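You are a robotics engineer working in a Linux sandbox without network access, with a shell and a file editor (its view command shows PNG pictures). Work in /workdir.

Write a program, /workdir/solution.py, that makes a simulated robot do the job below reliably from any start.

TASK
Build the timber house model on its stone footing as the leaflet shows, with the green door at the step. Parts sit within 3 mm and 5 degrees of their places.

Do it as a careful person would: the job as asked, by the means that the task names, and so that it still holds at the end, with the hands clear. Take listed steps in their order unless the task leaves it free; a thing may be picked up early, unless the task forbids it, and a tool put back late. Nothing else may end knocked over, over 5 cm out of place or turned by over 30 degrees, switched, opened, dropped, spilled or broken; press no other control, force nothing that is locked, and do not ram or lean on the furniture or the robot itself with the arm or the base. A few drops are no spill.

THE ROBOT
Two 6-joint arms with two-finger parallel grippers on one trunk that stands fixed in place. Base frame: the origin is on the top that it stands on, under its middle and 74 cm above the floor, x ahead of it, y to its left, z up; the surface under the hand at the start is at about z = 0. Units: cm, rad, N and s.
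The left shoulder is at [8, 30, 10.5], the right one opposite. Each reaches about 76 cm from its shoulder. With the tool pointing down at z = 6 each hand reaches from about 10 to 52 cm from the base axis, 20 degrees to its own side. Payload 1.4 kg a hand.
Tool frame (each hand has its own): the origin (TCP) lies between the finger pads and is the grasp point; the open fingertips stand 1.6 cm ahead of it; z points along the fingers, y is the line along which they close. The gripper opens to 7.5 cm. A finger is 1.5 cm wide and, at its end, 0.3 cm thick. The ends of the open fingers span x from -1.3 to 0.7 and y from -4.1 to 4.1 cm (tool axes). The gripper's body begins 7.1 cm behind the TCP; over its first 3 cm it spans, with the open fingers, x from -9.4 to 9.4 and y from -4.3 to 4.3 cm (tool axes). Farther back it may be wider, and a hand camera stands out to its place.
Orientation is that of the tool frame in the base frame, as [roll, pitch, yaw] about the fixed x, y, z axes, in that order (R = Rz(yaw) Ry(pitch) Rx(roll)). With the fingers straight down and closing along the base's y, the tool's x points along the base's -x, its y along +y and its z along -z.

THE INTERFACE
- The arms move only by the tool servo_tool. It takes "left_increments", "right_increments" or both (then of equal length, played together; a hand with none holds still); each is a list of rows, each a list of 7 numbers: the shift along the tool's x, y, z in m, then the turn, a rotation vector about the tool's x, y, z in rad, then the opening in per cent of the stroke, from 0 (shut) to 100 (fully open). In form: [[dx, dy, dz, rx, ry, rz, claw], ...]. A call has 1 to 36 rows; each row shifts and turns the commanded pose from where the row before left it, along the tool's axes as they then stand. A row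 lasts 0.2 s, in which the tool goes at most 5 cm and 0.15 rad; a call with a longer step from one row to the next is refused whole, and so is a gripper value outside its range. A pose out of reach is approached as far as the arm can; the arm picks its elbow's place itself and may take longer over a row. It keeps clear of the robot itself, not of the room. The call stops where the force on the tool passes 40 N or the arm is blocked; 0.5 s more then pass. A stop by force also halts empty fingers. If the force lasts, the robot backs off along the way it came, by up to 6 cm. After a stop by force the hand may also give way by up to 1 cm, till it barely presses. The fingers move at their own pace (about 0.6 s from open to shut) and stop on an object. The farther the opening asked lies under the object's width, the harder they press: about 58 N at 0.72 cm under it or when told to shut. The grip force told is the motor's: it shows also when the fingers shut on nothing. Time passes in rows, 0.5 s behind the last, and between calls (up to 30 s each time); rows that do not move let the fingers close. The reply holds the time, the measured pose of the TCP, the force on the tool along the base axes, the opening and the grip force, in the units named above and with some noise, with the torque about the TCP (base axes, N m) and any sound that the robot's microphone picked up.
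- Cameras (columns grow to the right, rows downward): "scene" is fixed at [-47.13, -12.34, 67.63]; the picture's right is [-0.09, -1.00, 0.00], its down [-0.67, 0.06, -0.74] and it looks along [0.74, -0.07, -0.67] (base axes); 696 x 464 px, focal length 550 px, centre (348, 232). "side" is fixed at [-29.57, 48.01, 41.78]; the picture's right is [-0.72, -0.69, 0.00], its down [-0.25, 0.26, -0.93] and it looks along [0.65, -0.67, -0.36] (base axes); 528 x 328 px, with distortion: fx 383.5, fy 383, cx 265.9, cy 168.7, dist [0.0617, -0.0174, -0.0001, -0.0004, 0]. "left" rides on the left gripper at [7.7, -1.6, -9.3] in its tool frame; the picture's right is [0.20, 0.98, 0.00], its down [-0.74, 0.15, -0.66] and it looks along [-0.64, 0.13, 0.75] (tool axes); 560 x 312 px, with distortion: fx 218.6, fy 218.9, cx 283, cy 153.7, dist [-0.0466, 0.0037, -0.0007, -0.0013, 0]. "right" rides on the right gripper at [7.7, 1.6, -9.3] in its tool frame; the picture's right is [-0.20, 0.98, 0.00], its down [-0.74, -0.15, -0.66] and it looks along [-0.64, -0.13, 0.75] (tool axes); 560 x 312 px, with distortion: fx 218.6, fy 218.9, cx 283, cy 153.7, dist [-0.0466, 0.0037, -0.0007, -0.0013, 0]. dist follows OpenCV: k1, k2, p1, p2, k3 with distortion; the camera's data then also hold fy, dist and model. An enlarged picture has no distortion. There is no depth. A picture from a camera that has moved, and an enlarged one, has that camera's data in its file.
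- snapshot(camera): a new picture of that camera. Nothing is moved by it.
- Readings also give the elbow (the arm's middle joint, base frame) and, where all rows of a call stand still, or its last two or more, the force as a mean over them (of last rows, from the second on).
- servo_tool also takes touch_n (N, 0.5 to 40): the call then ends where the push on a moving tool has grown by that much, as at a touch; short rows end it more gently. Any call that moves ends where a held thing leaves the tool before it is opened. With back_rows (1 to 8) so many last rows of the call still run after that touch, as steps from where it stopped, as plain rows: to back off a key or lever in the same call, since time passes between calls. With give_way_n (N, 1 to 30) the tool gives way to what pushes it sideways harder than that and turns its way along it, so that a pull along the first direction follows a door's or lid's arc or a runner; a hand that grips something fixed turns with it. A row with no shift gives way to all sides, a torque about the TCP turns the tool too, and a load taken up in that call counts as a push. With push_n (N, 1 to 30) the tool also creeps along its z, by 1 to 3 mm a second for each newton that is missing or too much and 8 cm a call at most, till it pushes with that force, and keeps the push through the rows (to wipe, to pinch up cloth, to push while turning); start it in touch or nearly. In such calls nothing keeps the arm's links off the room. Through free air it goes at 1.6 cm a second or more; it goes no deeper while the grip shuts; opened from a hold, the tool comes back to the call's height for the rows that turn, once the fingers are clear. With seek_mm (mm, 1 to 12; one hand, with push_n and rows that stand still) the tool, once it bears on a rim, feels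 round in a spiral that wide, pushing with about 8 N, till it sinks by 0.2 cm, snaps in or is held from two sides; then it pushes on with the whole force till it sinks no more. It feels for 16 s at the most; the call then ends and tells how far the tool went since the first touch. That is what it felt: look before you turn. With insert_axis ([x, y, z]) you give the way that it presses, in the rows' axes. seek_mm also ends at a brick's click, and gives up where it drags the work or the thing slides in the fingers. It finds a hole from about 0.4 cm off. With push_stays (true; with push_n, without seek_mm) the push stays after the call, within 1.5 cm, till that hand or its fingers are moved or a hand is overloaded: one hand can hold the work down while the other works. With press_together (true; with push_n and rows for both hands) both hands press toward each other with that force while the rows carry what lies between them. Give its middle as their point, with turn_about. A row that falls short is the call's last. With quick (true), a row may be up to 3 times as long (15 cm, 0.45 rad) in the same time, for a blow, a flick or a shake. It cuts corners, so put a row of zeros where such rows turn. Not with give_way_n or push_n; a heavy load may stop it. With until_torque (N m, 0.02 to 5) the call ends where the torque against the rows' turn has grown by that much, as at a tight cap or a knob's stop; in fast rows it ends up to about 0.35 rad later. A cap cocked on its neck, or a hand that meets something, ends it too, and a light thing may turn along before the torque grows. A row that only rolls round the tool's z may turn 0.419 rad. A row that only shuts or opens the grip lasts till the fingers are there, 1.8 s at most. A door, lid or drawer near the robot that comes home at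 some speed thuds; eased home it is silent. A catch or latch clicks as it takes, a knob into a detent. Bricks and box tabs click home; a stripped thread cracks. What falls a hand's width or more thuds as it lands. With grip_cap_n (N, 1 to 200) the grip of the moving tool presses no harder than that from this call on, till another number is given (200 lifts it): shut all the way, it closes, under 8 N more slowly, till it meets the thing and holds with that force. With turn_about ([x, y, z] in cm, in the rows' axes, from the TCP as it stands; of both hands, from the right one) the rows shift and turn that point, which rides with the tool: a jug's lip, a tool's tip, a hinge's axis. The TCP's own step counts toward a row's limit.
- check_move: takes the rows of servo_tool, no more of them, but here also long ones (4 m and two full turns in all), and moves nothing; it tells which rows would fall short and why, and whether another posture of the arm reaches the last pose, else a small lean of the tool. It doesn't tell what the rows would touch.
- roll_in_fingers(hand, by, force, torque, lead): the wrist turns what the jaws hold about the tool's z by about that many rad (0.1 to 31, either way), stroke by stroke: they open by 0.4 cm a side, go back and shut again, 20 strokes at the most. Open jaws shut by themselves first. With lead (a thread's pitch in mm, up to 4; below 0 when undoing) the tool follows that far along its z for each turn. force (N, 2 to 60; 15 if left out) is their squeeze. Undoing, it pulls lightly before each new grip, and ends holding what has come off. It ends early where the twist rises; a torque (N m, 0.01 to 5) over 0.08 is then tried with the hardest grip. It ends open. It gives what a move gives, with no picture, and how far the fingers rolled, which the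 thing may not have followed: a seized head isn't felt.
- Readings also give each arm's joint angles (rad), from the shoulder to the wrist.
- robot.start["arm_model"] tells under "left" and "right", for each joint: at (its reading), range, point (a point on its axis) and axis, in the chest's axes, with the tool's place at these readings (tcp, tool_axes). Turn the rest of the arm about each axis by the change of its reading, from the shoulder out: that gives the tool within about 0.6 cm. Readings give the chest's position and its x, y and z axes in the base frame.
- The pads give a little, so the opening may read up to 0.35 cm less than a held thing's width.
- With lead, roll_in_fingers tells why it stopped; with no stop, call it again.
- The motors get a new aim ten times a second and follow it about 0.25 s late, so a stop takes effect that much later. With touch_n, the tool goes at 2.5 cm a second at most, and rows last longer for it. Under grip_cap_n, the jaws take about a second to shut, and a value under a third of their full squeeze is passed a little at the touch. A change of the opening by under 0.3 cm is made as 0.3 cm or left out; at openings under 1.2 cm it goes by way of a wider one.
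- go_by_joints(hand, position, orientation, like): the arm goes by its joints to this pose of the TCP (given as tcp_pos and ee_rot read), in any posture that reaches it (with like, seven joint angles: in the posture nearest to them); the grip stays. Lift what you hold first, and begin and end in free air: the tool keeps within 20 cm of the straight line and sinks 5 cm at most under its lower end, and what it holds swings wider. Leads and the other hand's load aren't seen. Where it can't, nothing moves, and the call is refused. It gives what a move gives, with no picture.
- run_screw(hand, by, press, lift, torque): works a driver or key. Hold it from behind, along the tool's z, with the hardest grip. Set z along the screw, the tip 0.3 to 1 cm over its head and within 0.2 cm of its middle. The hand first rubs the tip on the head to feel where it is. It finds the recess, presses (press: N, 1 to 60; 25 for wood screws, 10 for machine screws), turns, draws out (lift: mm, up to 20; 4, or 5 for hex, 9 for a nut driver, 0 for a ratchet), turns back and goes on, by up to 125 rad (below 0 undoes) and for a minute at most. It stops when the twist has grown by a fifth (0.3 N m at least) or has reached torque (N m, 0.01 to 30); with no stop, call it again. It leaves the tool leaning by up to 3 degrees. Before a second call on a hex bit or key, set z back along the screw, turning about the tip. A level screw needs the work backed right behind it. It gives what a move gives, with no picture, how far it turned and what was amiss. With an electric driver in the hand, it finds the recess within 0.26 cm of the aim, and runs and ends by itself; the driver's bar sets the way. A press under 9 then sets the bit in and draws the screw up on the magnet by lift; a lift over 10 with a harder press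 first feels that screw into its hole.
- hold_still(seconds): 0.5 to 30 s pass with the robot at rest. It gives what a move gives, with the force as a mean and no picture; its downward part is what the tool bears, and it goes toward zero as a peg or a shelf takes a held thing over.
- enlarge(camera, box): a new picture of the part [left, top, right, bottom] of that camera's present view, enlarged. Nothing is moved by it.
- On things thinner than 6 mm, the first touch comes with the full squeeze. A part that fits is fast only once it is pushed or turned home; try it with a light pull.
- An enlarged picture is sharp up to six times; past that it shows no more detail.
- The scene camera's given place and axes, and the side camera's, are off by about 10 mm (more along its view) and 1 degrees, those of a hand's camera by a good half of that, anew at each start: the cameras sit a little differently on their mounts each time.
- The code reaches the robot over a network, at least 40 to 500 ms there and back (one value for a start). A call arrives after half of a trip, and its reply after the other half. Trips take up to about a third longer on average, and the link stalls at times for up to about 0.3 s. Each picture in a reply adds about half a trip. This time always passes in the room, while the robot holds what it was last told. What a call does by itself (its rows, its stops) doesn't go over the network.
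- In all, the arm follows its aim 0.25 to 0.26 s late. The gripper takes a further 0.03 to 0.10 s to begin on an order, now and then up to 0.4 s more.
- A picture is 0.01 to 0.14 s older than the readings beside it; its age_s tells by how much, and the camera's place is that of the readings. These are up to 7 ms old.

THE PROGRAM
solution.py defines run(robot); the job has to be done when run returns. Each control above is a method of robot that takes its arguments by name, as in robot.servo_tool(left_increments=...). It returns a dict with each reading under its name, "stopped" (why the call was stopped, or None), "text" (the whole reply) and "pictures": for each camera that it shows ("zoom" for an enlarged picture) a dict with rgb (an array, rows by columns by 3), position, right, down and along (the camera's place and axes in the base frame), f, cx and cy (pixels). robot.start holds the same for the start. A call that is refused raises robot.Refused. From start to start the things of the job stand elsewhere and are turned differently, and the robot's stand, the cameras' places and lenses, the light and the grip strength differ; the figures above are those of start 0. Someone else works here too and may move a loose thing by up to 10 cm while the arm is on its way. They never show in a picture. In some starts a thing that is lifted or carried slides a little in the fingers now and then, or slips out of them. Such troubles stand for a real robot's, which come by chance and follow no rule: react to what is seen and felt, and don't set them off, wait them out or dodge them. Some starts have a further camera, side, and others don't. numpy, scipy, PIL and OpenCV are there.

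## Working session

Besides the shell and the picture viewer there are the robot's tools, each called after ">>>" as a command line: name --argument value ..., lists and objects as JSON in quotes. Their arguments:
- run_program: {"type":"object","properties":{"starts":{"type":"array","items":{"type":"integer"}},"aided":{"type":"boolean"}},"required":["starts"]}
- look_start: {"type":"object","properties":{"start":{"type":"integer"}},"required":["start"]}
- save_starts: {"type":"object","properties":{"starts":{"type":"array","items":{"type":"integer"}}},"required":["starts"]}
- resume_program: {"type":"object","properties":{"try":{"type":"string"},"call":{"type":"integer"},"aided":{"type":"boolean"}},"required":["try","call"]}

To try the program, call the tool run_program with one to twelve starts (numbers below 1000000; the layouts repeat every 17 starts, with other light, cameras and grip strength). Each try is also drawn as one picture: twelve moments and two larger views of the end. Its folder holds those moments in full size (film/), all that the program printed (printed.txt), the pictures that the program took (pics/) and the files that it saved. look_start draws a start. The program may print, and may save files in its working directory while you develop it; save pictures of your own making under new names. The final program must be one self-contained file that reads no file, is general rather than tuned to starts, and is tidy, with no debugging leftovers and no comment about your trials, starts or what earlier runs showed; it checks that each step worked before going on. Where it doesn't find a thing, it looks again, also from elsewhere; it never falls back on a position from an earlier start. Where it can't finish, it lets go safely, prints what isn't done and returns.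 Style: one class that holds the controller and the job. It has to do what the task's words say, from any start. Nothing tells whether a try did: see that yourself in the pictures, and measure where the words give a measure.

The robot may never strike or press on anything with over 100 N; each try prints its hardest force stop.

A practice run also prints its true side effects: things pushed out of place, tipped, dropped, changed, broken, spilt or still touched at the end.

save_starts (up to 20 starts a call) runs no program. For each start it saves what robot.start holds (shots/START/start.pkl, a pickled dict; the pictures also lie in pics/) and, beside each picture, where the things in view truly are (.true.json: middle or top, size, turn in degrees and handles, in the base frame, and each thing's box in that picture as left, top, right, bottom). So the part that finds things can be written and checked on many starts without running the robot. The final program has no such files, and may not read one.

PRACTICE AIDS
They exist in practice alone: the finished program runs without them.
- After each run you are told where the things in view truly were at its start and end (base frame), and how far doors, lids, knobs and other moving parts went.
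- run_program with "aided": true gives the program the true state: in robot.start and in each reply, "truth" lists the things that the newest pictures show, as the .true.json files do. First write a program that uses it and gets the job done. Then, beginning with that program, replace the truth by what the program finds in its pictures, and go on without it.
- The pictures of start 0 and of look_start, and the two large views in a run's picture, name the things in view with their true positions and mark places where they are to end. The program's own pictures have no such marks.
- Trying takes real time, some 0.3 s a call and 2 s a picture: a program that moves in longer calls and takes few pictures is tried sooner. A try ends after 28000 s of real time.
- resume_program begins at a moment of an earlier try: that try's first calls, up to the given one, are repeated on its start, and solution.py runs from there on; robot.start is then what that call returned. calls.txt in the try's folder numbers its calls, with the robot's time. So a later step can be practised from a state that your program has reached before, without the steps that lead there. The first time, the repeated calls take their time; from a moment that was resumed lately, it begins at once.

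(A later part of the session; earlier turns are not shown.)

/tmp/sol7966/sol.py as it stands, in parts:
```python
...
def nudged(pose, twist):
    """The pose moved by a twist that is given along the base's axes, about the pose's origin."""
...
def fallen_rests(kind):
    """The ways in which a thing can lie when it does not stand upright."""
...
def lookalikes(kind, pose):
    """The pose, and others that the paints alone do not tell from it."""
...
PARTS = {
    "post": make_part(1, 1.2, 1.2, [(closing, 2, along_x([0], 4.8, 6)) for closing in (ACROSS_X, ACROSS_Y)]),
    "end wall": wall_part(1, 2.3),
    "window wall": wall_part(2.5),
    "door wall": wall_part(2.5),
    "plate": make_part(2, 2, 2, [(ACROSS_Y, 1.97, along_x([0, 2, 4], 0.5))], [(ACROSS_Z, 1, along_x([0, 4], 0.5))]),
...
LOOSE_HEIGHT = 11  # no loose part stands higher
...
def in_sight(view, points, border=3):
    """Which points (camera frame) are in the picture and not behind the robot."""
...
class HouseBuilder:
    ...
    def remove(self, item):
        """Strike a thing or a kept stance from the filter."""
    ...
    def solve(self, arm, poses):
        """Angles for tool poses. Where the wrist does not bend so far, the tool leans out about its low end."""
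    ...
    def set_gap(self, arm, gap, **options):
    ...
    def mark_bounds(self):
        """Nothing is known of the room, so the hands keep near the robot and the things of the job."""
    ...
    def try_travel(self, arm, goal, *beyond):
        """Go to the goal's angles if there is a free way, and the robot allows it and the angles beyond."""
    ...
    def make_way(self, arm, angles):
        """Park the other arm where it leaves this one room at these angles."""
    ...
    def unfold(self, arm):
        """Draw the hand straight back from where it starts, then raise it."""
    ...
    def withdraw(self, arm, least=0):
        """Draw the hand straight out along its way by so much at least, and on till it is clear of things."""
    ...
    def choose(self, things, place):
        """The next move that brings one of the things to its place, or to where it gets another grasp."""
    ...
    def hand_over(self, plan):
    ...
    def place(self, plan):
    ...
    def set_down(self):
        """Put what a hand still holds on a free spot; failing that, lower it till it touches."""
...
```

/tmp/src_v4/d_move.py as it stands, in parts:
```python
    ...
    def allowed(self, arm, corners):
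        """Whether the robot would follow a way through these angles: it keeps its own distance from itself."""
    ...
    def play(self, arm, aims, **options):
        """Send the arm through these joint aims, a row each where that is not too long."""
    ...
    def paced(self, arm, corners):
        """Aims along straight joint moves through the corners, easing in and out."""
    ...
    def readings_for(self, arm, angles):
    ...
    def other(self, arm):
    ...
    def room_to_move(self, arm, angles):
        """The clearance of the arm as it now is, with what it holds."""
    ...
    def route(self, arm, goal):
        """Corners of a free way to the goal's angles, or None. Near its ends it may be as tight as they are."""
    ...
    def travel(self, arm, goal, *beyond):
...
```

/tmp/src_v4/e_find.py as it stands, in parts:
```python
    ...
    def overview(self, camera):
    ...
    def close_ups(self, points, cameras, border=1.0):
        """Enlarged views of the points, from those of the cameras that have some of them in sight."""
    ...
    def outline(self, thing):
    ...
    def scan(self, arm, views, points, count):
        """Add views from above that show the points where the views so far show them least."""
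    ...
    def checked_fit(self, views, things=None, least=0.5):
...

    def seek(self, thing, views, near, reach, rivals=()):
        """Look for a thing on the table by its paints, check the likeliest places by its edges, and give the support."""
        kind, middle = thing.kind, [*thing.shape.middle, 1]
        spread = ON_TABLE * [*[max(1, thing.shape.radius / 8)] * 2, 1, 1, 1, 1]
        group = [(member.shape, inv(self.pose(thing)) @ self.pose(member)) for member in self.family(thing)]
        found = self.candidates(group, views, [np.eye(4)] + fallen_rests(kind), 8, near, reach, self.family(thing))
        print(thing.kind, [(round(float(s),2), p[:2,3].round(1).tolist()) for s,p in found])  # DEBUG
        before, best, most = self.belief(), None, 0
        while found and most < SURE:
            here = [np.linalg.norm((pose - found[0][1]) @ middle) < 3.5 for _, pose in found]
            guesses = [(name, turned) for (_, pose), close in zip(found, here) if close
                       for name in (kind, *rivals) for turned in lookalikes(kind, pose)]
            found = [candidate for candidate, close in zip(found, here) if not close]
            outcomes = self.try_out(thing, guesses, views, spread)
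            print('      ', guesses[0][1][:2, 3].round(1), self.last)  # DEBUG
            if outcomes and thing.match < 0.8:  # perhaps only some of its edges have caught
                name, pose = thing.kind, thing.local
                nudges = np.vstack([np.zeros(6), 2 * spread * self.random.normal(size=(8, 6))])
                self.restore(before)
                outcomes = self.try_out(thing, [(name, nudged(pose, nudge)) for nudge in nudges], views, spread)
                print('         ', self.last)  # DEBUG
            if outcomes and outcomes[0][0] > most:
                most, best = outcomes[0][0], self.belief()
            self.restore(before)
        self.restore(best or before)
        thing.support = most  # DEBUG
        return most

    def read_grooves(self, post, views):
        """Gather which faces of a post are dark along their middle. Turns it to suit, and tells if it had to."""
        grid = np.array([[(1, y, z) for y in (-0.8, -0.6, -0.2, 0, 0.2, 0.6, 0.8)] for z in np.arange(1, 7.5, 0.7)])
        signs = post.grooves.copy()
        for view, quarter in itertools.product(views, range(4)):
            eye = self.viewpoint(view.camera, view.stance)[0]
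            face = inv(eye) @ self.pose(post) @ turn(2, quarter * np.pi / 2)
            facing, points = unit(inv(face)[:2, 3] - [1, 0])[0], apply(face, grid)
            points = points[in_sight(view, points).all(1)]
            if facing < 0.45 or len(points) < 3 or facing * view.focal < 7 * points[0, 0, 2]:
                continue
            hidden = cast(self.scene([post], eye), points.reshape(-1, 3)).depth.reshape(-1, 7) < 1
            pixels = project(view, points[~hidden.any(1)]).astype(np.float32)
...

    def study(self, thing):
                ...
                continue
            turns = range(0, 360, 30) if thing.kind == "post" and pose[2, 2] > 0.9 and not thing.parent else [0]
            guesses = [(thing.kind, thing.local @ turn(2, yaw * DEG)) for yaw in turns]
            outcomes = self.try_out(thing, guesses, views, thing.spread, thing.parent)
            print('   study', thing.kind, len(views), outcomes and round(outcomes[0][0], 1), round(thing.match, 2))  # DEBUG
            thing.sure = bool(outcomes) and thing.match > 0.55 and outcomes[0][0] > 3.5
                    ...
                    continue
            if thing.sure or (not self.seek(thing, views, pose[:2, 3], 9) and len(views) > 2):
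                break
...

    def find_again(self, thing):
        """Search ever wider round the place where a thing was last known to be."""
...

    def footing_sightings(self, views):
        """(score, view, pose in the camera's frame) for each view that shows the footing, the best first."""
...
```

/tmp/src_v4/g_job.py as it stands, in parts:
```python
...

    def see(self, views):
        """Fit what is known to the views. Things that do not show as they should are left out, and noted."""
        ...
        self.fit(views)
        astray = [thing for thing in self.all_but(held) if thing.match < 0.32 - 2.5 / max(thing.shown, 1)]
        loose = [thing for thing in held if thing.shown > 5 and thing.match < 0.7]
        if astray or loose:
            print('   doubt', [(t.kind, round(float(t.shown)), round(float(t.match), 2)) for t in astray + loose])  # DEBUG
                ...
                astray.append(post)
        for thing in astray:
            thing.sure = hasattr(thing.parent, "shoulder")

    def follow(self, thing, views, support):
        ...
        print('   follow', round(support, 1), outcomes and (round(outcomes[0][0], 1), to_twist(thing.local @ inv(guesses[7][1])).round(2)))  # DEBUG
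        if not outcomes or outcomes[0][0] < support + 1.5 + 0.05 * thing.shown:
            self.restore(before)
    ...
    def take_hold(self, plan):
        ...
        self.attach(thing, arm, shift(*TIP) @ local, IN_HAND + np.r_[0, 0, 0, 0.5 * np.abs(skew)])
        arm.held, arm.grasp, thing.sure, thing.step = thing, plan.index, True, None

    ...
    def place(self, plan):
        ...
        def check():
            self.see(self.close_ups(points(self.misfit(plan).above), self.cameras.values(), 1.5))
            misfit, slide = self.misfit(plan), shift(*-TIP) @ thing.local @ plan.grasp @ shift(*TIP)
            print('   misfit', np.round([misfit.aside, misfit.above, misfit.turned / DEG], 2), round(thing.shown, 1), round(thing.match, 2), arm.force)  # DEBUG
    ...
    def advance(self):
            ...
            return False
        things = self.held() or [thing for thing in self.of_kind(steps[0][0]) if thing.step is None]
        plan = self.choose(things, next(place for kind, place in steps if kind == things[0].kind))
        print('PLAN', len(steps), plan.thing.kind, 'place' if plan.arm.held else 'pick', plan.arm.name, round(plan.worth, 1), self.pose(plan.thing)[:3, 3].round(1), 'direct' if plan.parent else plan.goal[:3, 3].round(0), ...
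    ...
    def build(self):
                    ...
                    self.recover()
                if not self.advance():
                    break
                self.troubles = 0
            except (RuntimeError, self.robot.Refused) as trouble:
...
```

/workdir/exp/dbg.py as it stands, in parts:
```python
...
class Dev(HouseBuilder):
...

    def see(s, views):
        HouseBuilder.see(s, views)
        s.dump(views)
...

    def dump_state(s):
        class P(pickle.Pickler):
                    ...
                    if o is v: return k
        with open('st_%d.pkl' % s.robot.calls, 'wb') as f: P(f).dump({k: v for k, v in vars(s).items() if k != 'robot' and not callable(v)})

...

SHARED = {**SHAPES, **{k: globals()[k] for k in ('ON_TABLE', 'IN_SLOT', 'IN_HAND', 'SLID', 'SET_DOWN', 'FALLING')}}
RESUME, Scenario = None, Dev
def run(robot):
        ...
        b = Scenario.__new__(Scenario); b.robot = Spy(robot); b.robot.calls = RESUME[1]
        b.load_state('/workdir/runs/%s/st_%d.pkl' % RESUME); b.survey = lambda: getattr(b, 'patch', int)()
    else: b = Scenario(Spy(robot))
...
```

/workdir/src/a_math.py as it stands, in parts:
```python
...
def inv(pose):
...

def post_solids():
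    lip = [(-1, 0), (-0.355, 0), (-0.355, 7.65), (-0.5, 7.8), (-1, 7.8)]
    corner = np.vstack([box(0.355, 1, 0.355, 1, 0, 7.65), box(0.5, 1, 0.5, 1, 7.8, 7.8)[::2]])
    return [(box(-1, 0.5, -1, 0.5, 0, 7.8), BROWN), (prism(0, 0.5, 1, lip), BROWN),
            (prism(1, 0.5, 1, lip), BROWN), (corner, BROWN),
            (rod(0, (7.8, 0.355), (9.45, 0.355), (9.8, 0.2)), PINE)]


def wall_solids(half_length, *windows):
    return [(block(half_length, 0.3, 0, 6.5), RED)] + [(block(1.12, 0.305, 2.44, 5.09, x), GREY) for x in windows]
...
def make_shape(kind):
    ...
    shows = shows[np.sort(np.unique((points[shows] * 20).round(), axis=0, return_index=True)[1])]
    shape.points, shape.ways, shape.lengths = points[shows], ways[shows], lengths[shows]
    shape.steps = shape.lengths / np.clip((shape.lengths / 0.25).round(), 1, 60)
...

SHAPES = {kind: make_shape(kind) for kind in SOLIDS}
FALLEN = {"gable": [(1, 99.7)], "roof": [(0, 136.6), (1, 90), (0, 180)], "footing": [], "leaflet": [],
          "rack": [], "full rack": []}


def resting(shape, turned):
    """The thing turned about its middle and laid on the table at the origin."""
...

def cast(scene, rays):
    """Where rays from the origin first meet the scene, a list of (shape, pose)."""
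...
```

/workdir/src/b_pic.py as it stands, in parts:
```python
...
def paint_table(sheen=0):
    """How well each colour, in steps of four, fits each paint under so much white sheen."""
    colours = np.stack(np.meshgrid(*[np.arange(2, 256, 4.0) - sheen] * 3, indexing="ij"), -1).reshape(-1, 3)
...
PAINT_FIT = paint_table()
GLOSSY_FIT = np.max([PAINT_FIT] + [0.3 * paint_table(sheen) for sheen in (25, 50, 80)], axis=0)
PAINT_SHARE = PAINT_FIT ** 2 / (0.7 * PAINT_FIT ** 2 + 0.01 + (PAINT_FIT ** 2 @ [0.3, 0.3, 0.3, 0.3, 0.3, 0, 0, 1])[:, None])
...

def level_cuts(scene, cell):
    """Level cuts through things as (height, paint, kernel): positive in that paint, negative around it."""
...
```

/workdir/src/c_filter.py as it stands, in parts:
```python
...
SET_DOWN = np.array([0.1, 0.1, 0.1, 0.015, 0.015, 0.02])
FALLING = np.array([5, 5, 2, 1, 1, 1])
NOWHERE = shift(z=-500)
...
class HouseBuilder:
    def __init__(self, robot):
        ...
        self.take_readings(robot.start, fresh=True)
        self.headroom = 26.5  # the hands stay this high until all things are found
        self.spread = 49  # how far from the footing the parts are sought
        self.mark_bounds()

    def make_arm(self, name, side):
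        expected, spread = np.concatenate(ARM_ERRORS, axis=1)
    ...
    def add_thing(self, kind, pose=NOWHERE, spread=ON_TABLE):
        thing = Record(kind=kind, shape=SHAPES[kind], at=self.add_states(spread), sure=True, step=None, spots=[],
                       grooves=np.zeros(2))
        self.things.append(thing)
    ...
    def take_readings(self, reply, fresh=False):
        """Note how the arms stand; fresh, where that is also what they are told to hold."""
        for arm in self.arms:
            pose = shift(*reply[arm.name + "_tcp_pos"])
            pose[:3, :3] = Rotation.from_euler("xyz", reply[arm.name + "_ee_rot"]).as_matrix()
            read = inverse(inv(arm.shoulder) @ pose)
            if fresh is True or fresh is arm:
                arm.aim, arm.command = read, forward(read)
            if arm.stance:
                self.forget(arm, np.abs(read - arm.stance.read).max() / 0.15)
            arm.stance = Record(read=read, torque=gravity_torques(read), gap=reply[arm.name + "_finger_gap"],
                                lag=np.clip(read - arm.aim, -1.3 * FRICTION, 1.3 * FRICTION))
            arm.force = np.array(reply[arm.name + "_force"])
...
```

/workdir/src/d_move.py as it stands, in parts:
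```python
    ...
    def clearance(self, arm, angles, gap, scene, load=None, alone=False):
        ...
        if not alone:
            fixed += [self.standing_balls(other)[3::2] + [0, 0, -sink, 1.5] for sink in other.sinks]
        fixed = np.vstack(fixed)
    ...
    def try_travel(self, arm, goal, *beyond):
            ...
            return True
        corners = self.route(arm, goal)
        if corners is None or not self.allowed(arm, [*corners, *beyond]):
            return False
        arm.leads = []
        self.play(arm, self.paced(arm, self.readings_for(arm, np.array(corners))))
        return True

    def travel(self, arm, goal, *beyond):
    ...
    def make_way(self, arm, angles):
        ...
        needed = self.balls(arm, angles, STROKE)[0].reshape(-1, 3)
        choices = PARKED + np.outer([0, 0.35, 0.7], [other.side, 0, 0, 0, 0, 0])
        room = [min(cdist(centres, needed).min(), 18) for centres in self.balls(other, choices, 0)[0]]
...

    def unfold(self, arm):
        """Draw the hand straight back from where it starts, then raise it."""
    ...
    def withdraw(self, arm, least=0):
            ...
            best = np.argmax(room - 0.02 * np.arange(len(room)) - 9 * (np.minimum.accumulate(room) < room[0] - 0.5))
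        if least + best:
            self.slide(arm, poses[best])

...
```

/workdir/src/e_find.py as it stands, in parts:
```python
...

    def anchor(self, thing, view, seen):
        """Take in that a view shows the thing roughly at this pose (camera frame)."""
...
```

```bash
cd /workdir && cat > /tmp/ed2.py <<'E'
from ed import edit
edit('src/a_math.py',
 (('def post_solids','def wall_solids'), '''def post_solids():
    lip = [(-1, 0), (-0.355, 0), (-0.355, 7.65), (-0.5, 7.8), (-1, 7.8)]
    corner = np.vstack([box(0.355, 1, 0.355, 1, 0, 7.65), box(0.5, 1, 0.5, 1, 7.8, 7.8)[::2]])
    shaft = [box(-1, 0.5, -1, 0.5, 0, 7.8), prism(0, 0.5, 1, lip), prism(1, 0.5, 1, lip), corner]
    return [(np.vstack([solid.clip([-1, -1, 0.15]), solid[solid[:, 2] == 0].clip(-0.85, 0.85)]), BROWN)
            for solid in shaft] + [(rod(0, (7.8, 0.355), (9.45, 0.355), (9.8, 0.2)), PINE)]


'''),
 ("solid.clip([-1, -1, 0.15])", "np.maximum(solid, [-1, -1, 0.15])"),
 ("""    shape.points, shape.ways, shape.lengths = points[shows]""",
  """    if kind == "leaflet":  # its foot is lost in its shadow
        shows = shows[points[shows, 2] > 0.5]
    shape.points, shape.ways, shape.lengths = points[shows]"""),
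 ("""SHAPES = {kind""", '''def surface_samples(shape, count, random):
    """Points strewn evenly over a thing, with their normals and paints."""
    hulls = [(ConvexHull(corners), paint) for corners, paint in shape.solids]
    triangles = np.vstack([hull.points[hull.simplices] for hull, _ in hulls])
    faces = np.vstack([np.c_[hull.equations[:, :3], [paint] * hull.nsimplex] for hull, paint in hulls])
    areas = np.linalg.norm(np.cross(*np.moveaxis(triangles[:, 1:] - triangles[:, :1], 1, 0)), axis=1)
    picks = random.choice(len(areas), 10 * count, p=areas / areas.sum())
    points, faces = (random.dirichlet([1, 1, 1], len(picks))[..., None] * triangles[picks]).sum(1), faces[picks]
    outer = np.flatnonzero((depths(shape, points + 0.002 * faces[:, :3]).min(-1) > 0) & (faces[:, 3] != GREY))[:count]
    return points[outer], faces[outer, :3], faces[outer, 3].astype(int)


SHAPES = {kind'''),
 ("""def cast(scene, rays):""", '''def flipped(kind, pose):
    """The pose, and others in which the thing has much the same outline."""
    middle = shift(*SHAPES[kind].middle)
    quarters = turn(1 if kind == "end wall" else 2, np.arange(4 if kind in ("end wall", "chimney") else 1) * np.pi / 2)
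    halves = [np.eye(4), turn(0, np.pi)] if kind.endswith("wall") else [np.eye(4)]
    return [pose @ middle @ quarter @ half @ inv(middle) for quarter in quarters for half in halves]


def cast(scene, rays):'''))
edit('src/b_pic.py',
 ('''under so much white sheen."""''','''under so much white sheen (below zero: shade)."""'''),
 ("for sheen in (25, 50, 80)","for sheen in (-12, 25, 50, 80)"),
 ("""def level_cuts""", '''def unexplained(view, scene, paints):
    """At half size: how near the known things and the robot come, and for each paint what they leave of it.

    That is how likely each pixel shows the paint, or nan where a known thing may show it.
    """
    rows, columns = np.indices(view.rgb.shape[:2])[:, ::2, ::2]
    known = cast(scene, rays_through(view, np.c_[columns.ravel(), rows.ravel()]))
    shares = np.zeros((len(PAINTS), *rows.shape), np.float32)
    for paint in paints:
        same = maximum_filter(known.paint.reshape(rows.shape) == paint, 3)
        shares[paint] = np.where(same, np.nan, cv2.blur(paint_evidence(view, paint, [])[..., 0], (3, 3))[::2, ::2])
    return np.minimum(known.depth.reshape(rows.shape), view.robot_depth[::2, ::2]), shares


def level_cuts'''))
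edit('src/c_filter.py',
 ("FALLING = np","ASKEW = np.array([0.3, 0.3, 0.3, 0.07, 0.07, 0.07])\nFALLING = np"),
 ("        self.spread = 49 ", "        self.shyness = 0  # how much farther than usual an arm keeps from the other\n        self.spread = 49 "),
 ("        self.headroom = 26.5  # the hands stay this high until all things are found\n", "        self.headroom = -np.inf  # the hands stay this high while things are sought\n"))
edit('src/d_move.py',
 ("[0, 0, -sink, 1.5] for sink","[0, 0, -sink, 1.5 + self.shyness] for sink"),
 ("""        corners = self.route(arm, goal)
        if corners is None or not self.allowed(arm, [*corners, *beyond]):
            return False
        arm.leads = []
        self.play(arm, self.paced(arm, self.readings_for(arm, np.array(corners))))
        return True
""","""        for shyness in (0, 2, 4):
            self.shyness = shyness
            corners = self.route(arm, goal)
            self.shyness = 0
            if corners is None:
                break
            if self.allowed(arm, [*corners, *beyond]):
                arm.leads = []
                self.play(arm, self.paced(arm, self.readings_for(arm, np.array(corners))))
                return True
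        return False
"""),
 (("        choices = PARKED + np.outer","    def unfold"),"""        choices = np.array([PARKED + [pan * other.side, lean, -lean, 0, 0, 0]
                            for lean in (0, 0.35) for pan in (0, 0.35, 0.7)])
        room = [min(cdist(centres, needed).min(), 18) for centres in self.balls(other, choices, 0)[0]]
        self.travel(other, choices[np.argmax(room * (self.room_to_move(other, choices) > MARGIN))])

"""),
 ("""        if least + best:
""","""        while best and not self.allowed(arm, [angles[best]]):
            best //= 2
        if least + best:
"""))
edit('src/e_find.py',
 ("""    def anchor(self""", '''    def tumbled(self, thing, views, near, reach):
        """The likeliest poses of a thing by its paints, however it lies or leans. They are bred from random ones."""
        points, normals, paints = surface_samples(thing.shape, 160, self.random)
        eyes = [self.viewpoint(view.camera, view.stance)[0] for view in views]
        maps = [unexplained(view, self.scene([thing], eye), set(paints)) for view, eye in zip(views, eyes)]
        points = points - thing.shape.middle

        def scores(poses, count, penalty):
            total = 0.3 * apply(poses, points[:count])[..., 2].clip(max=0).sum(1) * len(views)
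            for view, eye, (depth, shares) in zip(views, eyes, maps):
                seen = (inv(eye) @ poses).astype(np.float32)
                places = apply(seen, points[:count].astype(np.float32))
                facing = -(unit(seen[:, None, :3, 3]) @ seen[:, :3, :3])[:, 0] @ normals[:count].T
                pixels = project(view, places) / 2 + 0.5
                column, row = np.moveaxis(pixels.clip(0, np.array(depth.shape[::-1]) - 1).astype(int), -1, 0)
                shows = (np.abs(pixels[..., 0] - column) + np.abs(pixels[..., 1] - row) < 2) & (places[..., 2] > 2)
                shows &= places[..., 2] < depth[row, column] + 0.3
                total += (np.nan_to_num(shares[paints[:count], row, column] - penalty) * shows * facing.clip(0)).sum(1)
            return total

        def stirred(poses, length, angle):
            moved = poses.copy()
            moved[:, :3, 3] += self.random.normal(0, length, (len(poses), 3))
            turns = Rotation.from_rotvec(self.random.normal(0, angle, (len(poses), 3))).as_matrix()
            moved[:, :3, :3] = turns @ poses[:, :3, :3]
            return moved

        x, y, z = self.random.uniform(-1, 1, (3, 20000))
        poses = stirred(shift(near[0] + reach * x, near[1] + reach * y, 0.3 + 18 * z ** 4), 0, 3)
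        poses = poses[np.argsort(-scores(poses, 40, 0.05))[:240]]
        for progress in np.linspace(0, 1, 20):
            size = 0.08 ** progress
            brood = np.stack([poses] + [stirred(poses, 1.5 * size, 0.45 * size) for _ in range(24)], 1)
            worth = scores(brood.reshape(-1, 4, 4), int(40 + 120 * progress), 0.1 + 0.3 * progress).reshape(-1, 25)
            poses = brood[np.arange(len(brood)), worth.argmax(1)]
            poses = poses[np.argsort(-worth.max(1))[:max(int(0.85 * len(poses)), 24)]]
        distinct = []
        for pose in poses @ shift(*-thing.shape.middle):
            skin = apply(pose, thing.shape.skin)
            if all(cdist(skin, apply(other, thing.shape.skin)).min(1).mean() > 0.55 for other in distinct):
                distinct.append(pose)
        return distinct[:4]

    def anchor(self'''))
E
./py /tmp/ed2.py; cat /tmp/t4.py; cat > /tmp/e7.py <<'E'
from dev import *
for k in ('post','leaflet'): print(k,len(SHAPES[k].points))
E
./py /tmp/e7.py
```

```text
from dev import *
import io,contextlib
def replay(run,upto=None):
    b,V,n=new_log(run); k=len(b.cameras)+2; V=V[:upto or k+12]
    for v in V:
        if v.camera.name in('left','right'): b.keep(v)
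    with contextlib.redirect_stdout(io.StringIO()):
        b.register(V[:k]); b.register(V[k:k+2]); b.register(V[k+2:k+4])
        for v in V[k+4:]: b.checked_fit([v])
    return b,V,n
def crops(b,V,p,r=3.5,size=200):
    out=[]
    for v in V:
        E=inv(b.viewpoint(v.camera,v.stance)[0]); c=apply(E,np.array([p]))
        if not in_sight(v,c)[0]: continue
        u=project(v,c)[0]; h=r*v.focal/c[0,2]; M=np.array([[size/2/h,0,size/2-u[0]*size/2/h],[0,size/2/h,size/2-u[1]*size/2/h]])
        im=cv2.warpAffine(v.rgb[...,::-1].copy(),M,(size,size),flags=cv2.INTER_CUBIC); im2=im.copy()
        e=edge_points(v,b.scene(seen_from=inv(E)),range(len(b.things)),1); lk,pl=edge_profiles(v,e,1); s=(lk*np.exp(-.5*(pl/1.1)**2)).max(1)
        for q,g in zip(e.pixels@M[:,:2].T+M[:,2],s): cv2.circle(im2,tuple(q.astype(int)),1,(0,255,0) if g>.35 else (0,255,255) if g>.12 else (255,0,255),-1)
        cv2.putText(im,v.camera.name[:2],(2,12),0,.45,(0,0,255)); out.append(np.vstack([im,im2]))
    return out
if __name__=='__main__':
    b,V,n=replay(sys.argv[1]); T=b.trusted(V); print(len(V),len(T))
    with contextlib.redirect_stdout(io.StringIO()) as f: b.find_missing(V)
    print(''.join(l[:140]+'\n' for l in f.getvalue()[f.getvalue().index('chimney'):].split('\n')[:9])); report(b,n)
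    W=layout(n); F=[T for k,T in W if k=='footing'][0]; P=b.pose(b.things[0])@inv(F)@[T for k,T in W if k=='chimney'][0]; print(P[:3,3])
    if not b.of_kind('chimney'): b.add_thing('chimney',P)
    o=crops(b,T,P[:3,3]+[0,0,1.5]); cv2.imwrite('v/a.png',np.hstack(o[:7]))
post 634
leaflet 594
```

```bash
cd /workdir && cat > /tmp/ed3.py <<'E'
from ed import edit
edit('src/c_filter.py',
 ("""        self.mark_bounds()

    def make_arm""","""        self.surveyed = False
        self.unlearned = self.belief()

    def make_arm"""),
 ("step=None, spots=[],\n                       grooves=np.zeros(2))","step=None, spots=[],\n                       stray=False, grooves=np.zeros(2))"))
edit('src/e_find.py',
 (("    def seek(self","    def read_grooves"),'''    def seek(self, thing, views, near, reach, rivals=()):
        """Look for a thing on the table by its paints, check the likeliest places by its edges, give the support."""
        kind, middle = thing.kind, [*thing.shape.middle, 1]
        spread = ON_TABLE * [*[max(1, thing.shape.radius / 8)] * 2, 1, 1, 1, 1]
        group = [(member.shape, inv(self.pose(thing)) @ self.pose(member)) for member in self.family(thing)]
        found = self.candidates(group, views, [np.eye(4)] + fallen_rests(kind), 8, near, reach, self.family(thing))
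        print(thing.kind, [(round(float(s),2), p[:2,3].round(1).tolist()) for s,p in found])  # DEBUG
        before, best, most = self.belief(), None, 0
        while found and most < SURE:
            here = [np.linalg.norm((pose - found[0][1]) @ middle) < 3.5 for _, pose in found]
            guesses = [(name, turned) for (_, pose), close in zip(found, here) if close
                       for name in (kind, *rivals) for turned in lookalikes(kind, pose)]
            found = [candidate for candidate, close in zip(found, here) if not close]
            support = self.try_hard(thing, guesses, views, spread)
            if support > most:
                most, best = support, self.belief()
            self.restore(before)
        self.restore(best or before)
        thing.support = most  # DEBUG
        return most

    def try_hard(self, thing, guesses, views, spread):
        """Try out the guesses, and more round the best where only some of its edges have caught."""
        before = self.belief()
        outcomes = self.try_out(thing, guesses, views, spread)
        print('      ', guesses[0][1][:3, 3].round(1), self.last)  # DEBUG
        if outcomes and thing.match < 0.8:
            kind, pose = thing.kind, thing.local
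            nudges = np.vstack([np.zeros(6), 2 * spread * self.random.normal(size=(8, 6))])
            self.restore(before)
            outcomes = self.try_out(thing, [(kind, nudged(pose, nudge)) for nudge in nudges], views, spread)
            print('         ', self.last)  # DEBUG
        return outcomes[0][0] if outcomes else 0

    def seek_anyhow(self, thing, views, near, reach):
        """Look for a thing on the table, and for a part that has been handled also leaning or lying on others."""
        before, support = self.belief(), self.seek(thing, views, near, reach)
        if not self.surveyed or thing.kind not in PARTS or (support > SURE and thing.match > 0.85):
            return support
        on_table, poses = self.belief(), [thing.local] * bool(support)
        self.restore(before)
        poses += self.tumbled(thing, views, near, reach)
        guesses = [(thing.kind, pose) for rough in poses for pose in flipped(thing.kind, rough)]
        askew = self.try_hard(thing, guesses, views, ASKEW)
        if askew > 1.15 * support + 2:
            return askew
        self.restore(on_table)
        return support

'''),
 ("(not self.seek(thing, views, pose[:2, 3], 9)","(not self.seek_anyhow(thing, views, pose[:2, 3], 9)"),
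 ("""            turns = range(0, 360, 30) if thing.kind == "post" and pose[2, 2] > 0.9 and not thing.parent else [0]
""","""            turns = range(0, 360, 30) if thing.kind == "post" and pose[2, 2] > 0.9 and not thing.parent else [0]
"""),
 (("    def find_again","    def footing_sightings"),'''    def find_again(self, thing, reaches):
        """Search ever wider round the place where a thing was last known to be."""
        last = apply(self.pose(thing), thing.shape.middle[None])[0]
        views = [self.overview(camera) for camera in self.fixed]
        for reach in reaches:
            self.attach(thing, None, NOWHERE, ON_TABLE)
            ground = np.array([(x, y, 1) for x in np.linspace(-1, 1, 9) for y in np.linspace(-1, 1, 9)])
            ground = ground * [reach, reach, 1] + [*last[:2], 0]
            for arm in self.arms:
                if not arm.held:
                    self.make_way(arm, self.angles(arm))
                    for view in self.scan(arm, views, ground, 2 + reach // 25):
                        self.checked_fit([view])
            if self.seek_anyhow(thing, self.trusted(views), last[:2], reach + 3) and self.study(thing):
                break
        self.discard(views)
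        return thing.sure

    def review(self):
        """Make sure of the things that have not shown as expected; with a part in hand, only of the house."""
        for thing in self.family(self.things[0]) if self.held() else self.things:
            if thing.sure:
                continue
            print('REVIEW', thing.kind, self.pose(thing)[:3, 3].round(1))  # DEBUG
            former, fallen = (thing.parent, thing.local, thing.spread), thing.spread is FALLING
            tops = [self.outline(member)[:, 2].max() for member in self.family(thing) if thing.kind not in PARTS]
            self.headroom = max([LOOSE_HEIGHT, *tops])
            try:
                for arm in self.arms:
                    self.withdraw(arm)
                reaches = (12, 16, 28, 60) if fallen or self.troubles > 2 else (12, 16)
                (not fallen and self.study(thing)) or self.find_again(thing, reaches)
            finally:
                self.headroom = -np.inf
                if not thing.sure:
                    self.attach(thing, *former)
            print('   ->', thing.sure, self.pose(thing)[:3, 3].round(1), self.pose(thing)[2, :3].round(2))  # DEBUG
            if fallen and not thing.sure:
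                raise RuntimeError(f"the {thing.kind} is not found")
            if thing.spread is ASKEW:
                self.settle(thing)
            thing.sure = True
            self.mark_bounds()

    def settle(self, thing):
        """A part that has come to rest on the footing or the rack goes with that. It is the first to be taken."""
        thing.stray = True
        for base in self.things[:1] + self.of_kind("rack"):
            local = inv(self.pose(base)) @ self.pose(thing)
            if (np.abs(local[:2] @ [*thing.shape.middle, 1]) < base.shape.high[:2]).all():
                self.attach(thing, base, local, SET_DOWN)

'''),
 ("""        for arm in self.arms:
            self.unfold(arm)
        views = [self.overview""","""        self.things, self.headroom = [], 26.5
        self.restore(self.unlearned)
        self.mark_bounds()
        views = [self.overview"""),
 ("""        self.mark_bounds()
        self.headroom = -np.inf
""","""        self.mark_bounds()
        self.headroom, self.surveyed = -np.inf, True
"""))
edit('src/g_job.py',
 ("def see(self, views):","def see(self, views, may_slide=True):"),
 ("""        astray = [thing for thing in self.all_but(held) if thing.match < 0.32 - 2.5 / max(thing.shown, 1)]
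        loose = [thing for thing in held if thing.shown > 5 and thing.match < 0.7]
""","""        astray = [thing for thing in self.all_but(held) if thing.match < 0.32 - 2.5 / max(thing.shown, 1)]
        loose = [thing for thing in held if may_slide and thing.shown > 5 and thing.match < 0.7]
"""),
 ("""        for thing in astray:
            thing.sure = hasattr(thing.parent, "shoulder")
""","""        latest = max(thing.step or 0 for thing in self.things)
        for thing in astray:
            built_in = thing.step is not None and thing.step < latest - 4
            thing.sure = built_in or hasattr(thing.parent, "shoulder")
"""),
 ("support + 1.5 + 0.05 * thing.shown","support + 3 + 0.05 * thing.shown"),
 ("thing.sure, thing.step = thing, plan.index, True, None","thing.sure, thing.step, thing.stray = thing, plan.index, True, None, False"),
 ("""            self.see(self.close_ups(points(self.misfit(plan).above), self.cameras.values(), 1.5))
""","""            above = self.misfit(plan).above
            self.see(self.close_ups(points(above), self.cameras.values(), 1.5), above > enters - 0.5)
"""),
 ("""        things = self.held() or [thing for thing in self.of_kind(steps[0][0]) if thing.step is None]
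""","""        things = [thing for thing in self.of_kind(steps[0][0]) if thing.step is None]
        things = self.held() or [thing for thing in things if thing.stray and self.troubles < 3] or things
"""),
 ("""        for arm in self.arms:
            self.withdraw(arm)

    def build(self):
        self.survey()
""","""        for arm in self.arms:
            self.withdraw(arm)
        if self.troubles % 4 == 0:
            for arm in self.arms:
                self.try_travel(arm, PARKED)

    def build(self):
        for arm in self.arms:
            self.unfold(arm)
"""),
 ("""                if not self.advance():
                    break
""","""                if not self.surveyed:
                    self.survey()
                elif not self.advance():
                    break
"""))
edit('exp/dbg.py',
 ("""    def see(s, views):
        HouseBuilder.see(s, views)""","""    def see(s, views, *a):
        HouseBuilder.see(s, views, *a)"""),
 ("'SET_DOWN', 'FALLING')","'SET_DOWN', 'FALLING', 'ASKEW')"),
 ("b.survey = lambda: getattr(b, 'patch', int)()","b.unfold = lambda arm: arm.side > 0 and getattr(b, 'patch', int)()"))
E
./py /tmp/ed3.py; cat > /tmp/e8.py <<'E'
from t4 import *
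b,V,n=replay(sys.argv[1])
with contextlib.redirect_stdout(io.StringIO()): b.find_missing(V)
b.surveyed=True; T=b.trusted(V)
for t in b.things:
    if t.kind not in PARTS: continue
    P=b.pose(t); m=apply(P,t.shape.middle[None])
    W=sorted([v for v in T if in_sight(v,apply(inv(b.viewpoint(v.camera,v.stance)[0]),m))[0]],key=lambda v:np.linalg.norm(b.eye(v.camera,v.stance)-m[0]))[:6]
    before=b.belief(); b.attach(t,None,NOWHERE,ON_TABLE); t0=time.time()
    G=b.tumbled(t,W,m[0,:2]+[4,-3],15); t1=time.time()
    def err(p): return round(float(cdist(apply(p,t.shape.skin),apply(P,t.shape.points)).min(1).mean()),2)
    with contextlib.redirect_stdout(io.StringIO()): s=b.try_hard(t,[(t.kind,q) for p in G for q in flipped(t.kind,p)],W,ASKEW)
    print(t.kind,len(W),[err(p) for p in G],'%.0f+%.0fs'%(t1-t0,time.time()-t1),'support %.1f'%s,s and (round(float(t.match),2),err(b.pose(t)),(inv(P)@b.pose(t))[2,2].round(2)))
    b.restore(before)
E
./py /tmp/e8.py 025_start51 & ./py /tmp/e8.py 025_start62 > /tmp/o2; wait; cat /tmp/o2
```

```text
roof 3 [2.6, 2.85, 3.23, 2.73] 2+0s support 0.0 0
ridge beam 6 [29.2, 30.4, 29.67, 30.21] 3+1s support 0.0 0
plate 6 [0.15, 0.58, 0.48, 0.62] 3+1s support 24.3 (0.86, 0.46, np.float64(-0.82))
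plate 6 [0.37, 0.45, 0.61, 29.54] 3+1s support 21.2 (0.87, 0.43, np.float64(0.8))
door wall 4 [0.22, 0.34, 0.32, 0.43] 2+3s support 11.6 (0.83, 0.29, np.float64(-1.0))
end wall 4 [1.06, 1.26, 1.64, 2.27] 2+4s support 0.0 0
window wall 6 [1.04, 2.02, 1.92, 2.79] 3+4s support 6.2 (0.55, 0.4, np.float64(0.98))
end wall 6 [0.58, 0.56, 0.4, 0.75] 3+7s support 15.5 (0.86, 0.27, np.float64(-1.0))
gable 6 [0.25, 0.25, 0.13, 0.44] 3+4s support 18.1 (0.78, 0.21, np.float64(1.0))
gable 6 [0.35, 0.68, 0.71, 0.74] 3+3s support 25.0 (0.83, 0.7, np.float64(0.79))
post 6 [17.22, 0.29, 16.75, 0.45] 3+4s support 25.6 (0.83, 0.26, np.float64(1.0))
post 6 [12.09, 12.12, 11.71, 12.01] 3+1s support 0.0 0
post 3 [20.17, 19.88, 19.67, 20.49] 2+0s support 0.0 0
post 5 [0.45, 0.29, 0.73, 0.33] 3+1s support 20.5 (0.8, 0.13, np.float64(1.0))
chimney 6 [0.62, 0.73, 0.71, 0.64] 3+3s support 8.5 (0.87, 0.44, np.float64(-0.86))
roof 6 [0.37, 0.63, 1.03, 3.23] 3+1s support 28.6 (0.97, 0.37, np.float64(1.0))
ridge beam 6 [0.64, 0.65, 0.57, 0.53] 3+3s support 12.9 (0.65, 0.46, np.float64(-0.07))
plate 6 [0.24, 0.45, 0.36] 3+3s support 18.9 (0.73, 0.55, np.float64(-0.73))
plate 6 [0.34, 0.33] 3+0s support 21.0 (0.81, 0.07, np.float64(1.0))
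end wall 6 [0.31, 0.56, 0.7, 0.35] 3+6s support 15.2 (0.93, 0.1, np.float64(1.0))
window wall 6 [0.23, 0.5, 0.51, 0.34] 3+3s support 15.9 (0.75, 0.33, np.float64(1.0))
end wall 6 [0.29, 0.66, 0.57, 0.82] 3+7s support 7.5 (0.75, 0.13, np.float64(1.0))
door wall 6 [0.3, 0.31, 0.36, 0.37] 3+2s support 22.9 (0.84, 0.13, np.float64(1.0))
gable 6 [0.81, 0.79, 0.72, 0.92] 3+1s support 0.0 0
gable 6 [0.72] 3+0s support 0.0 0
post 6 [0.38, 0.42, 0.51] 3+3s support 17.9 (0.84, 0.2, np.float64(1.0))
post 6 [0.62, 0.64, 0.93, 0.59] 3+3s support 4.6 (0.55, 0.61, np.float64(-0.95))
post 6 [13.74, 13.2, 15.05, 13.72] 3+2s support 3.9 (0.72, 13.69, np.float64(-0.01))
post 4 [24.22, 1.31, 1.56, 24.43] 2+0s support 0.0 0
chimney 6 [0.61, 0.73, 0.6, 0.68] 3+4s support 4.2 (0.6, 0.61, np.float64(0.67))
```

```bash
cd /workdir && cat > /tmp/ed4.py <<'E'
from ed import edit
edit('src/e_find.py',
 (("    def tumbled(self","    def anchor(self"), '''    def tumbled(self, thing, views, near, reach):
        """The likeliest poses of a thing by its paints, however it lies or leans on others with one axis level.

        They are bred from random ones, each given as x, y, z, yaw, tilt and the axis that is level.
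        """
        points, normals, paints = surface_samples(thing.shape, 160, self.random)
        points, corners = points - thing.shape.middle, thing.shape.skin - thing.shape.middle
        eyes = [self.viewpoint(view.camera, view.stance)[0] for view in views]
        maps = [unexplained(view, self.scene([thing], eye), set(paints)) for view, eye in zip(views, eyes)]
        size, above = int(4 * (reach + 12)), shift(near[0], near[1], 900)
        cells = np.insert(np.indices((size, size)).reshape(2, -1).T / 2 - size / 4, 2, -900, axis=1)
        heights = 900 - cast(self.scene([thing], above), cells / 900).depth.reshape(size, size)
        heights = maximum_filter(heights.clip(0), 2)

        def poses_of(genes):
            x, y, z, yaw, tilt, axis = genes.T
            return shift(x, y, z) @ turn(2, yaw) @ turn(0, tilt) @ LEVEL_AXES[axis.astype(int)]

        def gaps(poses):
            places = apply(poses, corners)
            i, j = np.moveaxis((2 * (places[..., :2] - near) + size / 2 + 0.5).clip(0, size - 1).astype(int), -1, 0)
            return np.maximum((places[..., 2] - heights[i, j]).min(1), 0) + np.minimum(places[..., 2].min(1), 0)

        def settled(genes, share):
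            some = self.random.random(len(genes)) < share
            genes[some, 4] = np.round(genes[some, 4] / (np.pi / 2)) * np.pi / 2
            genes[:, :2] = genes[:, :2].clip(near - reach, near + reach)
            gap = gaps(poses_of(genes))
            genes[:, 2] -= gap - gap.clip(0, 0.3)
            return genes

        def scores(genes, count, penalty):
            poses, total = poses_of(genes), 0
            for view, eye, (depth, shares) in zip(views, eyes, maps):
                seen = (inv(eye) @ poses).astype(np.float32)
                places = apply(seen, points[:count].astype(np.float32))
                facing = -(unit(seen[:, None, :3, 3]) @ seen[:, :3, :3])[:, 0] @ normals[:count].T
                pixels = project(view, places) / 2 + 0.5
                column, row = np.moveaxis(pixels.clip(0, np.array(depth.shape[::-1]) - 1).astype(int), -1, 0)
                shows = (np.abs(pixels[..., 0] - column) + np.abs(pixels[..., 1] - row) < 2) & (places[..., 2] > 2)
                shows &= places[..., 2] < depth[row, column] + 0.3
                total += (np.nan_to_num(shares[paints[:count], row, column] - penalty) * shows * facing.clip(0)).sum(1)
            return total * (1 + 0.05 * (np.abs(np.sin(2 * genes[:, 4])) < 1e-6))

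        genes = self.random.random((20000, 6)) * [2 * reach, 2 * reach, 1, 2 * np.pi, 2 * np.pi, 3]
        genes[:, :2] += near - reach
        genes[:, 2] = 25 * genes[:, 2] ** 2
        genes = settled(genes, 0.4)
        genes = genes[np.argsort(-scores(genes, 40, 0.05))[:240]]
        for progress in np.linspace(0, 1, 20):
            brood = genes.repeat(25, 0)
            brood += self.random.normal(size=brood.shape) * [1.5, 1.5, 1.5, 0.5, 0.5, 0] * 0.08 ** progress
            brood = settled(brood, 0.2)
            brood[::25] = genes
            worth = scores(brood, int(40 + 120 * progress), 0.1 + 0.3 * progress).reshape(-1, 25)
            genes = brood[25 * np.arange(len(genes)) + worth.argmax(1)]
            genes = genes[np.argsort(-worth.max(1))[:max(int(0.87 * len(genes)), 30)]]
        distinct = []
        for pose in poses_of(genes) @ shift(*-thing.shape.middle):
            skin = apply(pose, thing.shape.skin)
            if all(cdist(skin, apply(other, thing.shape.points)).min(1).mean() > 0.3 for other in distinct):
                distinct.append(pose)
        return distinct[:6]

'''),
 ("""        askew = self.try_hard(thing, guesses, views, ASKEW)
        if askew > 1.15 * support + 2:
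            return askew
""","""        askew = self.try_hard(thing, guesses, views, ASKEW)
        if askew > (1.15 * support + 2) * bool(support):
            return askew
"""))
edit('src/a_math.py',("def resting(shape","LEVEL_AXES = np.array([np.eye(4), turn(2, np.pi / 2), turn(1, np.pi / 2)])  # turn a thing's x, y or z to lie along x\n\n\ndef resting(shape"),
  ('"full rack": []}\n\n\nLEVEL','"full rack": []}\nLEVEL'))
E
./py /tmp/ed4.py; ./py /tmp/e8.py 025_start51 & ./py /tmp/e8.py 025_start62 > /tmp/o2; wait; cat /tmp/o2
```

```text
roof 3 [2.7, 2.57, 2.73, 2.73, 2.8, 2.76] 3+1s support 0.0 0
ridge beam 6 [0.16, 0.42, 0.47, 0.56] 3+1s support 16.4 (0.97, 0.13, np.float64(1.0))
plate 6 [0.35, 0.19, 0.66] 4+1s support 18.0 (0.8, 0.05, np.float64(-1.0))
plate 6 [0.11, 0.36] 3+2s support 18.2 (0.84, 0.06, np.float64(-1.0))
door wall 4 [0.18, 0.37, 0.47, 0.5, 0.43, 0.48] 2+2s support 10.7 (0.84, 0.33, np.float64(-1.0))
end wall 4 [0.29, 0.28, 0.38, 0.77, 2.24, 2.32] 2+7s support 8.3 (0.84, 0.28, np.float64(1.0))
window wall 6 [0.52, 0.31, 0.32, 0.52, 0.65, 1.85] 3+2s support 18.9 (0.94, 0.27, np.float64(-1.0))
end wall 6 [0.37, 0.49, 0.31] 3+5s support 15.9 (0.91, 0.13, np.float64(1.0))
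gable 6 [0.15] 4+2s support 18.1 (0.78, 0.13, np.float64(1.0))
gable 6 [0.25] 3+0s support 14.5 (0.86, 0.1, np.float64(1.0))
post 6 [0.5, 0.45, 0.62, 0.42, 0.27, 0.4] 3+4s support 25.2 (0.8, 0.16, np.float64(1.0))
post 6 [12.19, 12.11, 11.96, 11.95, 11.62, 11.98] 3+1s support 0.0 0
post 3 [19.78, 19.81, 19.95, 19.54, 20.02, 19.94] 2+1s support 2.6 (0.7, 20.51, np.float64(-0.14))
post 5 [0.3, 0.25, 0.12, 0.42] 3+1s support 26.4 (0.92, 0.18, np.float64(1.0))
chimney 6 [0.95, 0.83, 0.86, 0.72, 0.6, 0.52] 3+3s support 4.1 (0.69, 0.66, np.float64(0.17))
roof 6 [0.3, 0.19, 0.51, 0.65] 4+1s support 28.6 (0.97, 0.11, np.float64(1.0))
ridge beam 6 [0.69, 0.56, 0.73, 0.59, 0.63, 0.91] 3+3s support 15.0 (0.67, 0.84, np.float64(-0.05))
plate 6 [0.14, 0.31] 3+2s support 17.3 (0.81, 0.11, np.float64(1.0))
plate 6 [0.15] 4+0s support 21.0 (0.8, 0.06, np.float64(-1.0))
end wall 6 [0.48, 0.24, 0.52, 0.37, 0.29] 3+5s support 16.3 (0.94, 0.14, np.float64(1.0))
window wall 6 [0.63, 0.59, 0.23, 0.39, 0.48, 0.46] 3+4s support 13.8 (0.72, 0.18, np.float64(1.0))
end wall 6 [0.39, 0.39, 0.52, 0.69, 0.51, 0.51] 3+9s support 7.5 (0.72, 0.62, np.float64(-1.0))
door wall 6 [0.37, 0.59] 3+1s support 20.9 (0.82, 0.21, np.float64(1.0))
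gable 6 [0.15, 0.29, 0.37, 0.45, 0.77] 3+1s support 24.9 (0.84, 0.02, np.float64(1.0))
gable 6 [0.61, 0.41, 0.68, 0.71, 0.82] 3+4s support 22.3 (0.89, 0.1, np.float64(1.0))
post 6 [0.28, 0.31, 0.53, 0.27, 0.39, 0.46] 3+1s support 18.2 (0.89, 0.2, np.float64(1.0))
post 6 [0.2, 0.38, 0.26] 4+1s support 23.3 (0.86, 0.05, np.float64(1.0))
post 6 [0.33, 0.43, 13.88, 13.33, 13.97, 12.88] 3+1s support 14.9 (0.84, 0.19, np.float64(1.0))
post 4 [0.49, 0.33, 0.47, 0.31, 0.52, 0.46] 2+1s support 12.8 (0.86, 0.17, np.float64(1.0))
chimney 6 [0.31, 0.43, 0.12, 0.33, 0.6] 3+3s support 13.0 (0.91, 0.22, np.float64(-0.98))
```

```bash
cd /workdir && cat > /tmp/ed5.py <<'E'
from ed import edit
edit('src/a_math.py',
 (("def flipped","def cast"),'''def flipped(kind, pose):
    """The poses in which a thing has much the same outline. One that is alike either way up is taken as upright."""
    quarters = np.arange(4) * np.pi / 2
    turns = {"end wall": turn(1, quarters), "window wall": turn(1, quarters[::2]), "door wall": turn(1, quarters[::2]),
             "plate": turn(0, quarters), "chimney": np.vstack([turn(0, quarters), turn(1, quarters[1::2])])}
    middle = shift(*SHAPES[kind].middle)
    poses = pose @ middle @ turns.get(kind, [np.eye(4)]) @ inv(middle)
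    return [pose for pose in poses if pose[2, 2] > -0.1 or kind not in ("plate", "chimney")]


'''))
edit('src/e_find.py',
 (("            turns = range(0, 360, 30)","            print('   study'"),'''            poses = [thing.local] if thing.parent else flipped(thing.kind, thing.local)
            if thing.kind == "post" and pose[2, 2] > 0.9 and not thing.parent:
                poses = thing.local @ turn(2, np.arange(12) * np.pi / 6)
            outcomes = self.try_out(thing, [(thing.kind, guess) for guess in poses], views, thing.spread, thing.parent)
'''),
 ("""            return askew
        self.restore(on_table)
        return support
""","""            return askew
        self.restore(on_table)
        return support
"""))
E
./py /tmp/ed5.py; cat > exp/drop.py <<'E'


class Dropper(Dev):
    armed, fuse = None, 0

    def play(s, arm, aims, **options):
        if arm.held is not None and arm.held is s.armed and not options and np.abs(aims[-1] - arm.aim).max() > 0.02:
            if s.fuse < len(aims):
                HouseBuilder.play(s, arm, aims[:s.fuse + 1]); s.armed = None; held, arm.held = arm.held, None
                print('DROP', held.kind, s.pose(held)[:3, 3].round(1))
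                s.set_gap(arm, arm.stance.gap + 0.8); s.play(arm, [arm.aim] * 3); s.set_gap(arm, 0); arm.held = held
                raise RuntimeError('dropped')
            s.fuse -= len(aims)
        HouseBuilder.play(s, arm, aims, **options)

    def seek_anyhow(s, thing, views, near, reach):
        if s.surveyed:
            s.nd = getattr(s, 'nd', 0) + 1
            s.extra = (thing, views, near, reach); s.dump_state('seek_%d.pkl' % s.nd); s.extra = None; print('   seek dump', s.nd)
        return HouseBuilder.seek_anyhow(s, thing, views, near, reach)


class Scenario(Dropper):
    def build(s):
        for arm in s.arms: s.unfold(arm)
        s.survey(); R = np.random.default_rng(int(abs(s.pose(s.things[0])[0, 3]) * 1000)); s.verdicts = []
        for kind in R.permutation(['end wall', R.choice(['window wall', 'door wall']), 'plate', 'gable', 'ridge beam', 'roof', 'chimney']):
            kind = str(kind); thing = s.of_kind(kind)[R.integers(len(s.of_kind(kind)))]; place = next(p for k, p in STEPS if k == kind)
            s.armed, s.fuse, s.troubles, s.total, s.attempts = thing, int(R.integers(3, 22)), 0, 0, []; verdict = 'LONG'
            print('#########', kind, s.fuse)
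            for k in range(16):
                try:
                    if s.troubles: s.recover()
                    print('=== call', s.robot.calls); s.dump_state(); s.review()
                    plan = s.choose([thing], place)
                    print('PLAN', plan.thing.kind, 'place' if plan.arm.held else 'pick', plan.arm.name, round(plan.worth, 1), s.pose(plan.thing)[:3, 3].round(1), 'direct' if plan.parent else plan.goal[:3, 3].round(0), 'HANDOVER' if plan.taker else '', '' if PARTS[kind].firm[plan.index] else 'MAKESHIFT')
                    target = s.pose(plan.parent) @ plan.goal if plan.arm.held else s.pose(plan.thing)
                    s.attempts.append((plan.arm, target @ plan.grasp))
                    if not plan.arm.held: s.pick(plan)
                    elif plan.taker: s.hand_over(plan)
                    elif plan.parent and s.armed is None: verdict = 'ok'; break
                    elif plan.parent:
                        q = s.solve(plan.arm, shift(z=PARTS[kind].passes + HOVER) @ target @ plan.grasp); s.make_way(plan.arm, q); s.travel(plan.arm, q); s.fuse = 0
                        if s.armed is not None: s.armed = None; verdict = 'nodrop'; break
                    else: s.place(plan)
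                    s.attempts.pop(); s.troubles = 0
                except (RuntimeError, s.robot.Refused) as trouble:
                    print('TROUBLE', trouble); s.troubles += 1
                    if s.troubles > 4 or 'not found' in str(trouble) or (s.troubles > 2 and 'no grasp' in str(trouble)): verdict = 'FAIL'; break
            s.armed = None; print('VERDICT', kind, verdict); s.verdicts.append(kind + ':' + verdict)
            with contextlib.suppress(RuntimeError): s.recover()
            with contextlib.suppress(RuntimeError): s.set_down()
            if thing.spread is FALLING: s.remove(thing)

    def work(s):
        s.build(); print(' '.join(s.verdicts))
E
python3 - <<'E'
import sys; sys.path.insert(0,'/workdir')
from ed import edit
edit('/workdir/exp/dbg.py',("def dump_state(s):","def dump_state(s, name=None):"),("open('st_%d.pkl' % s.robot.calls, 'wb')","open(name or 'st_%d.pkl' % s.robot.calls, 'wb')"))
E
./mk drop
```

```text
(no output)
```

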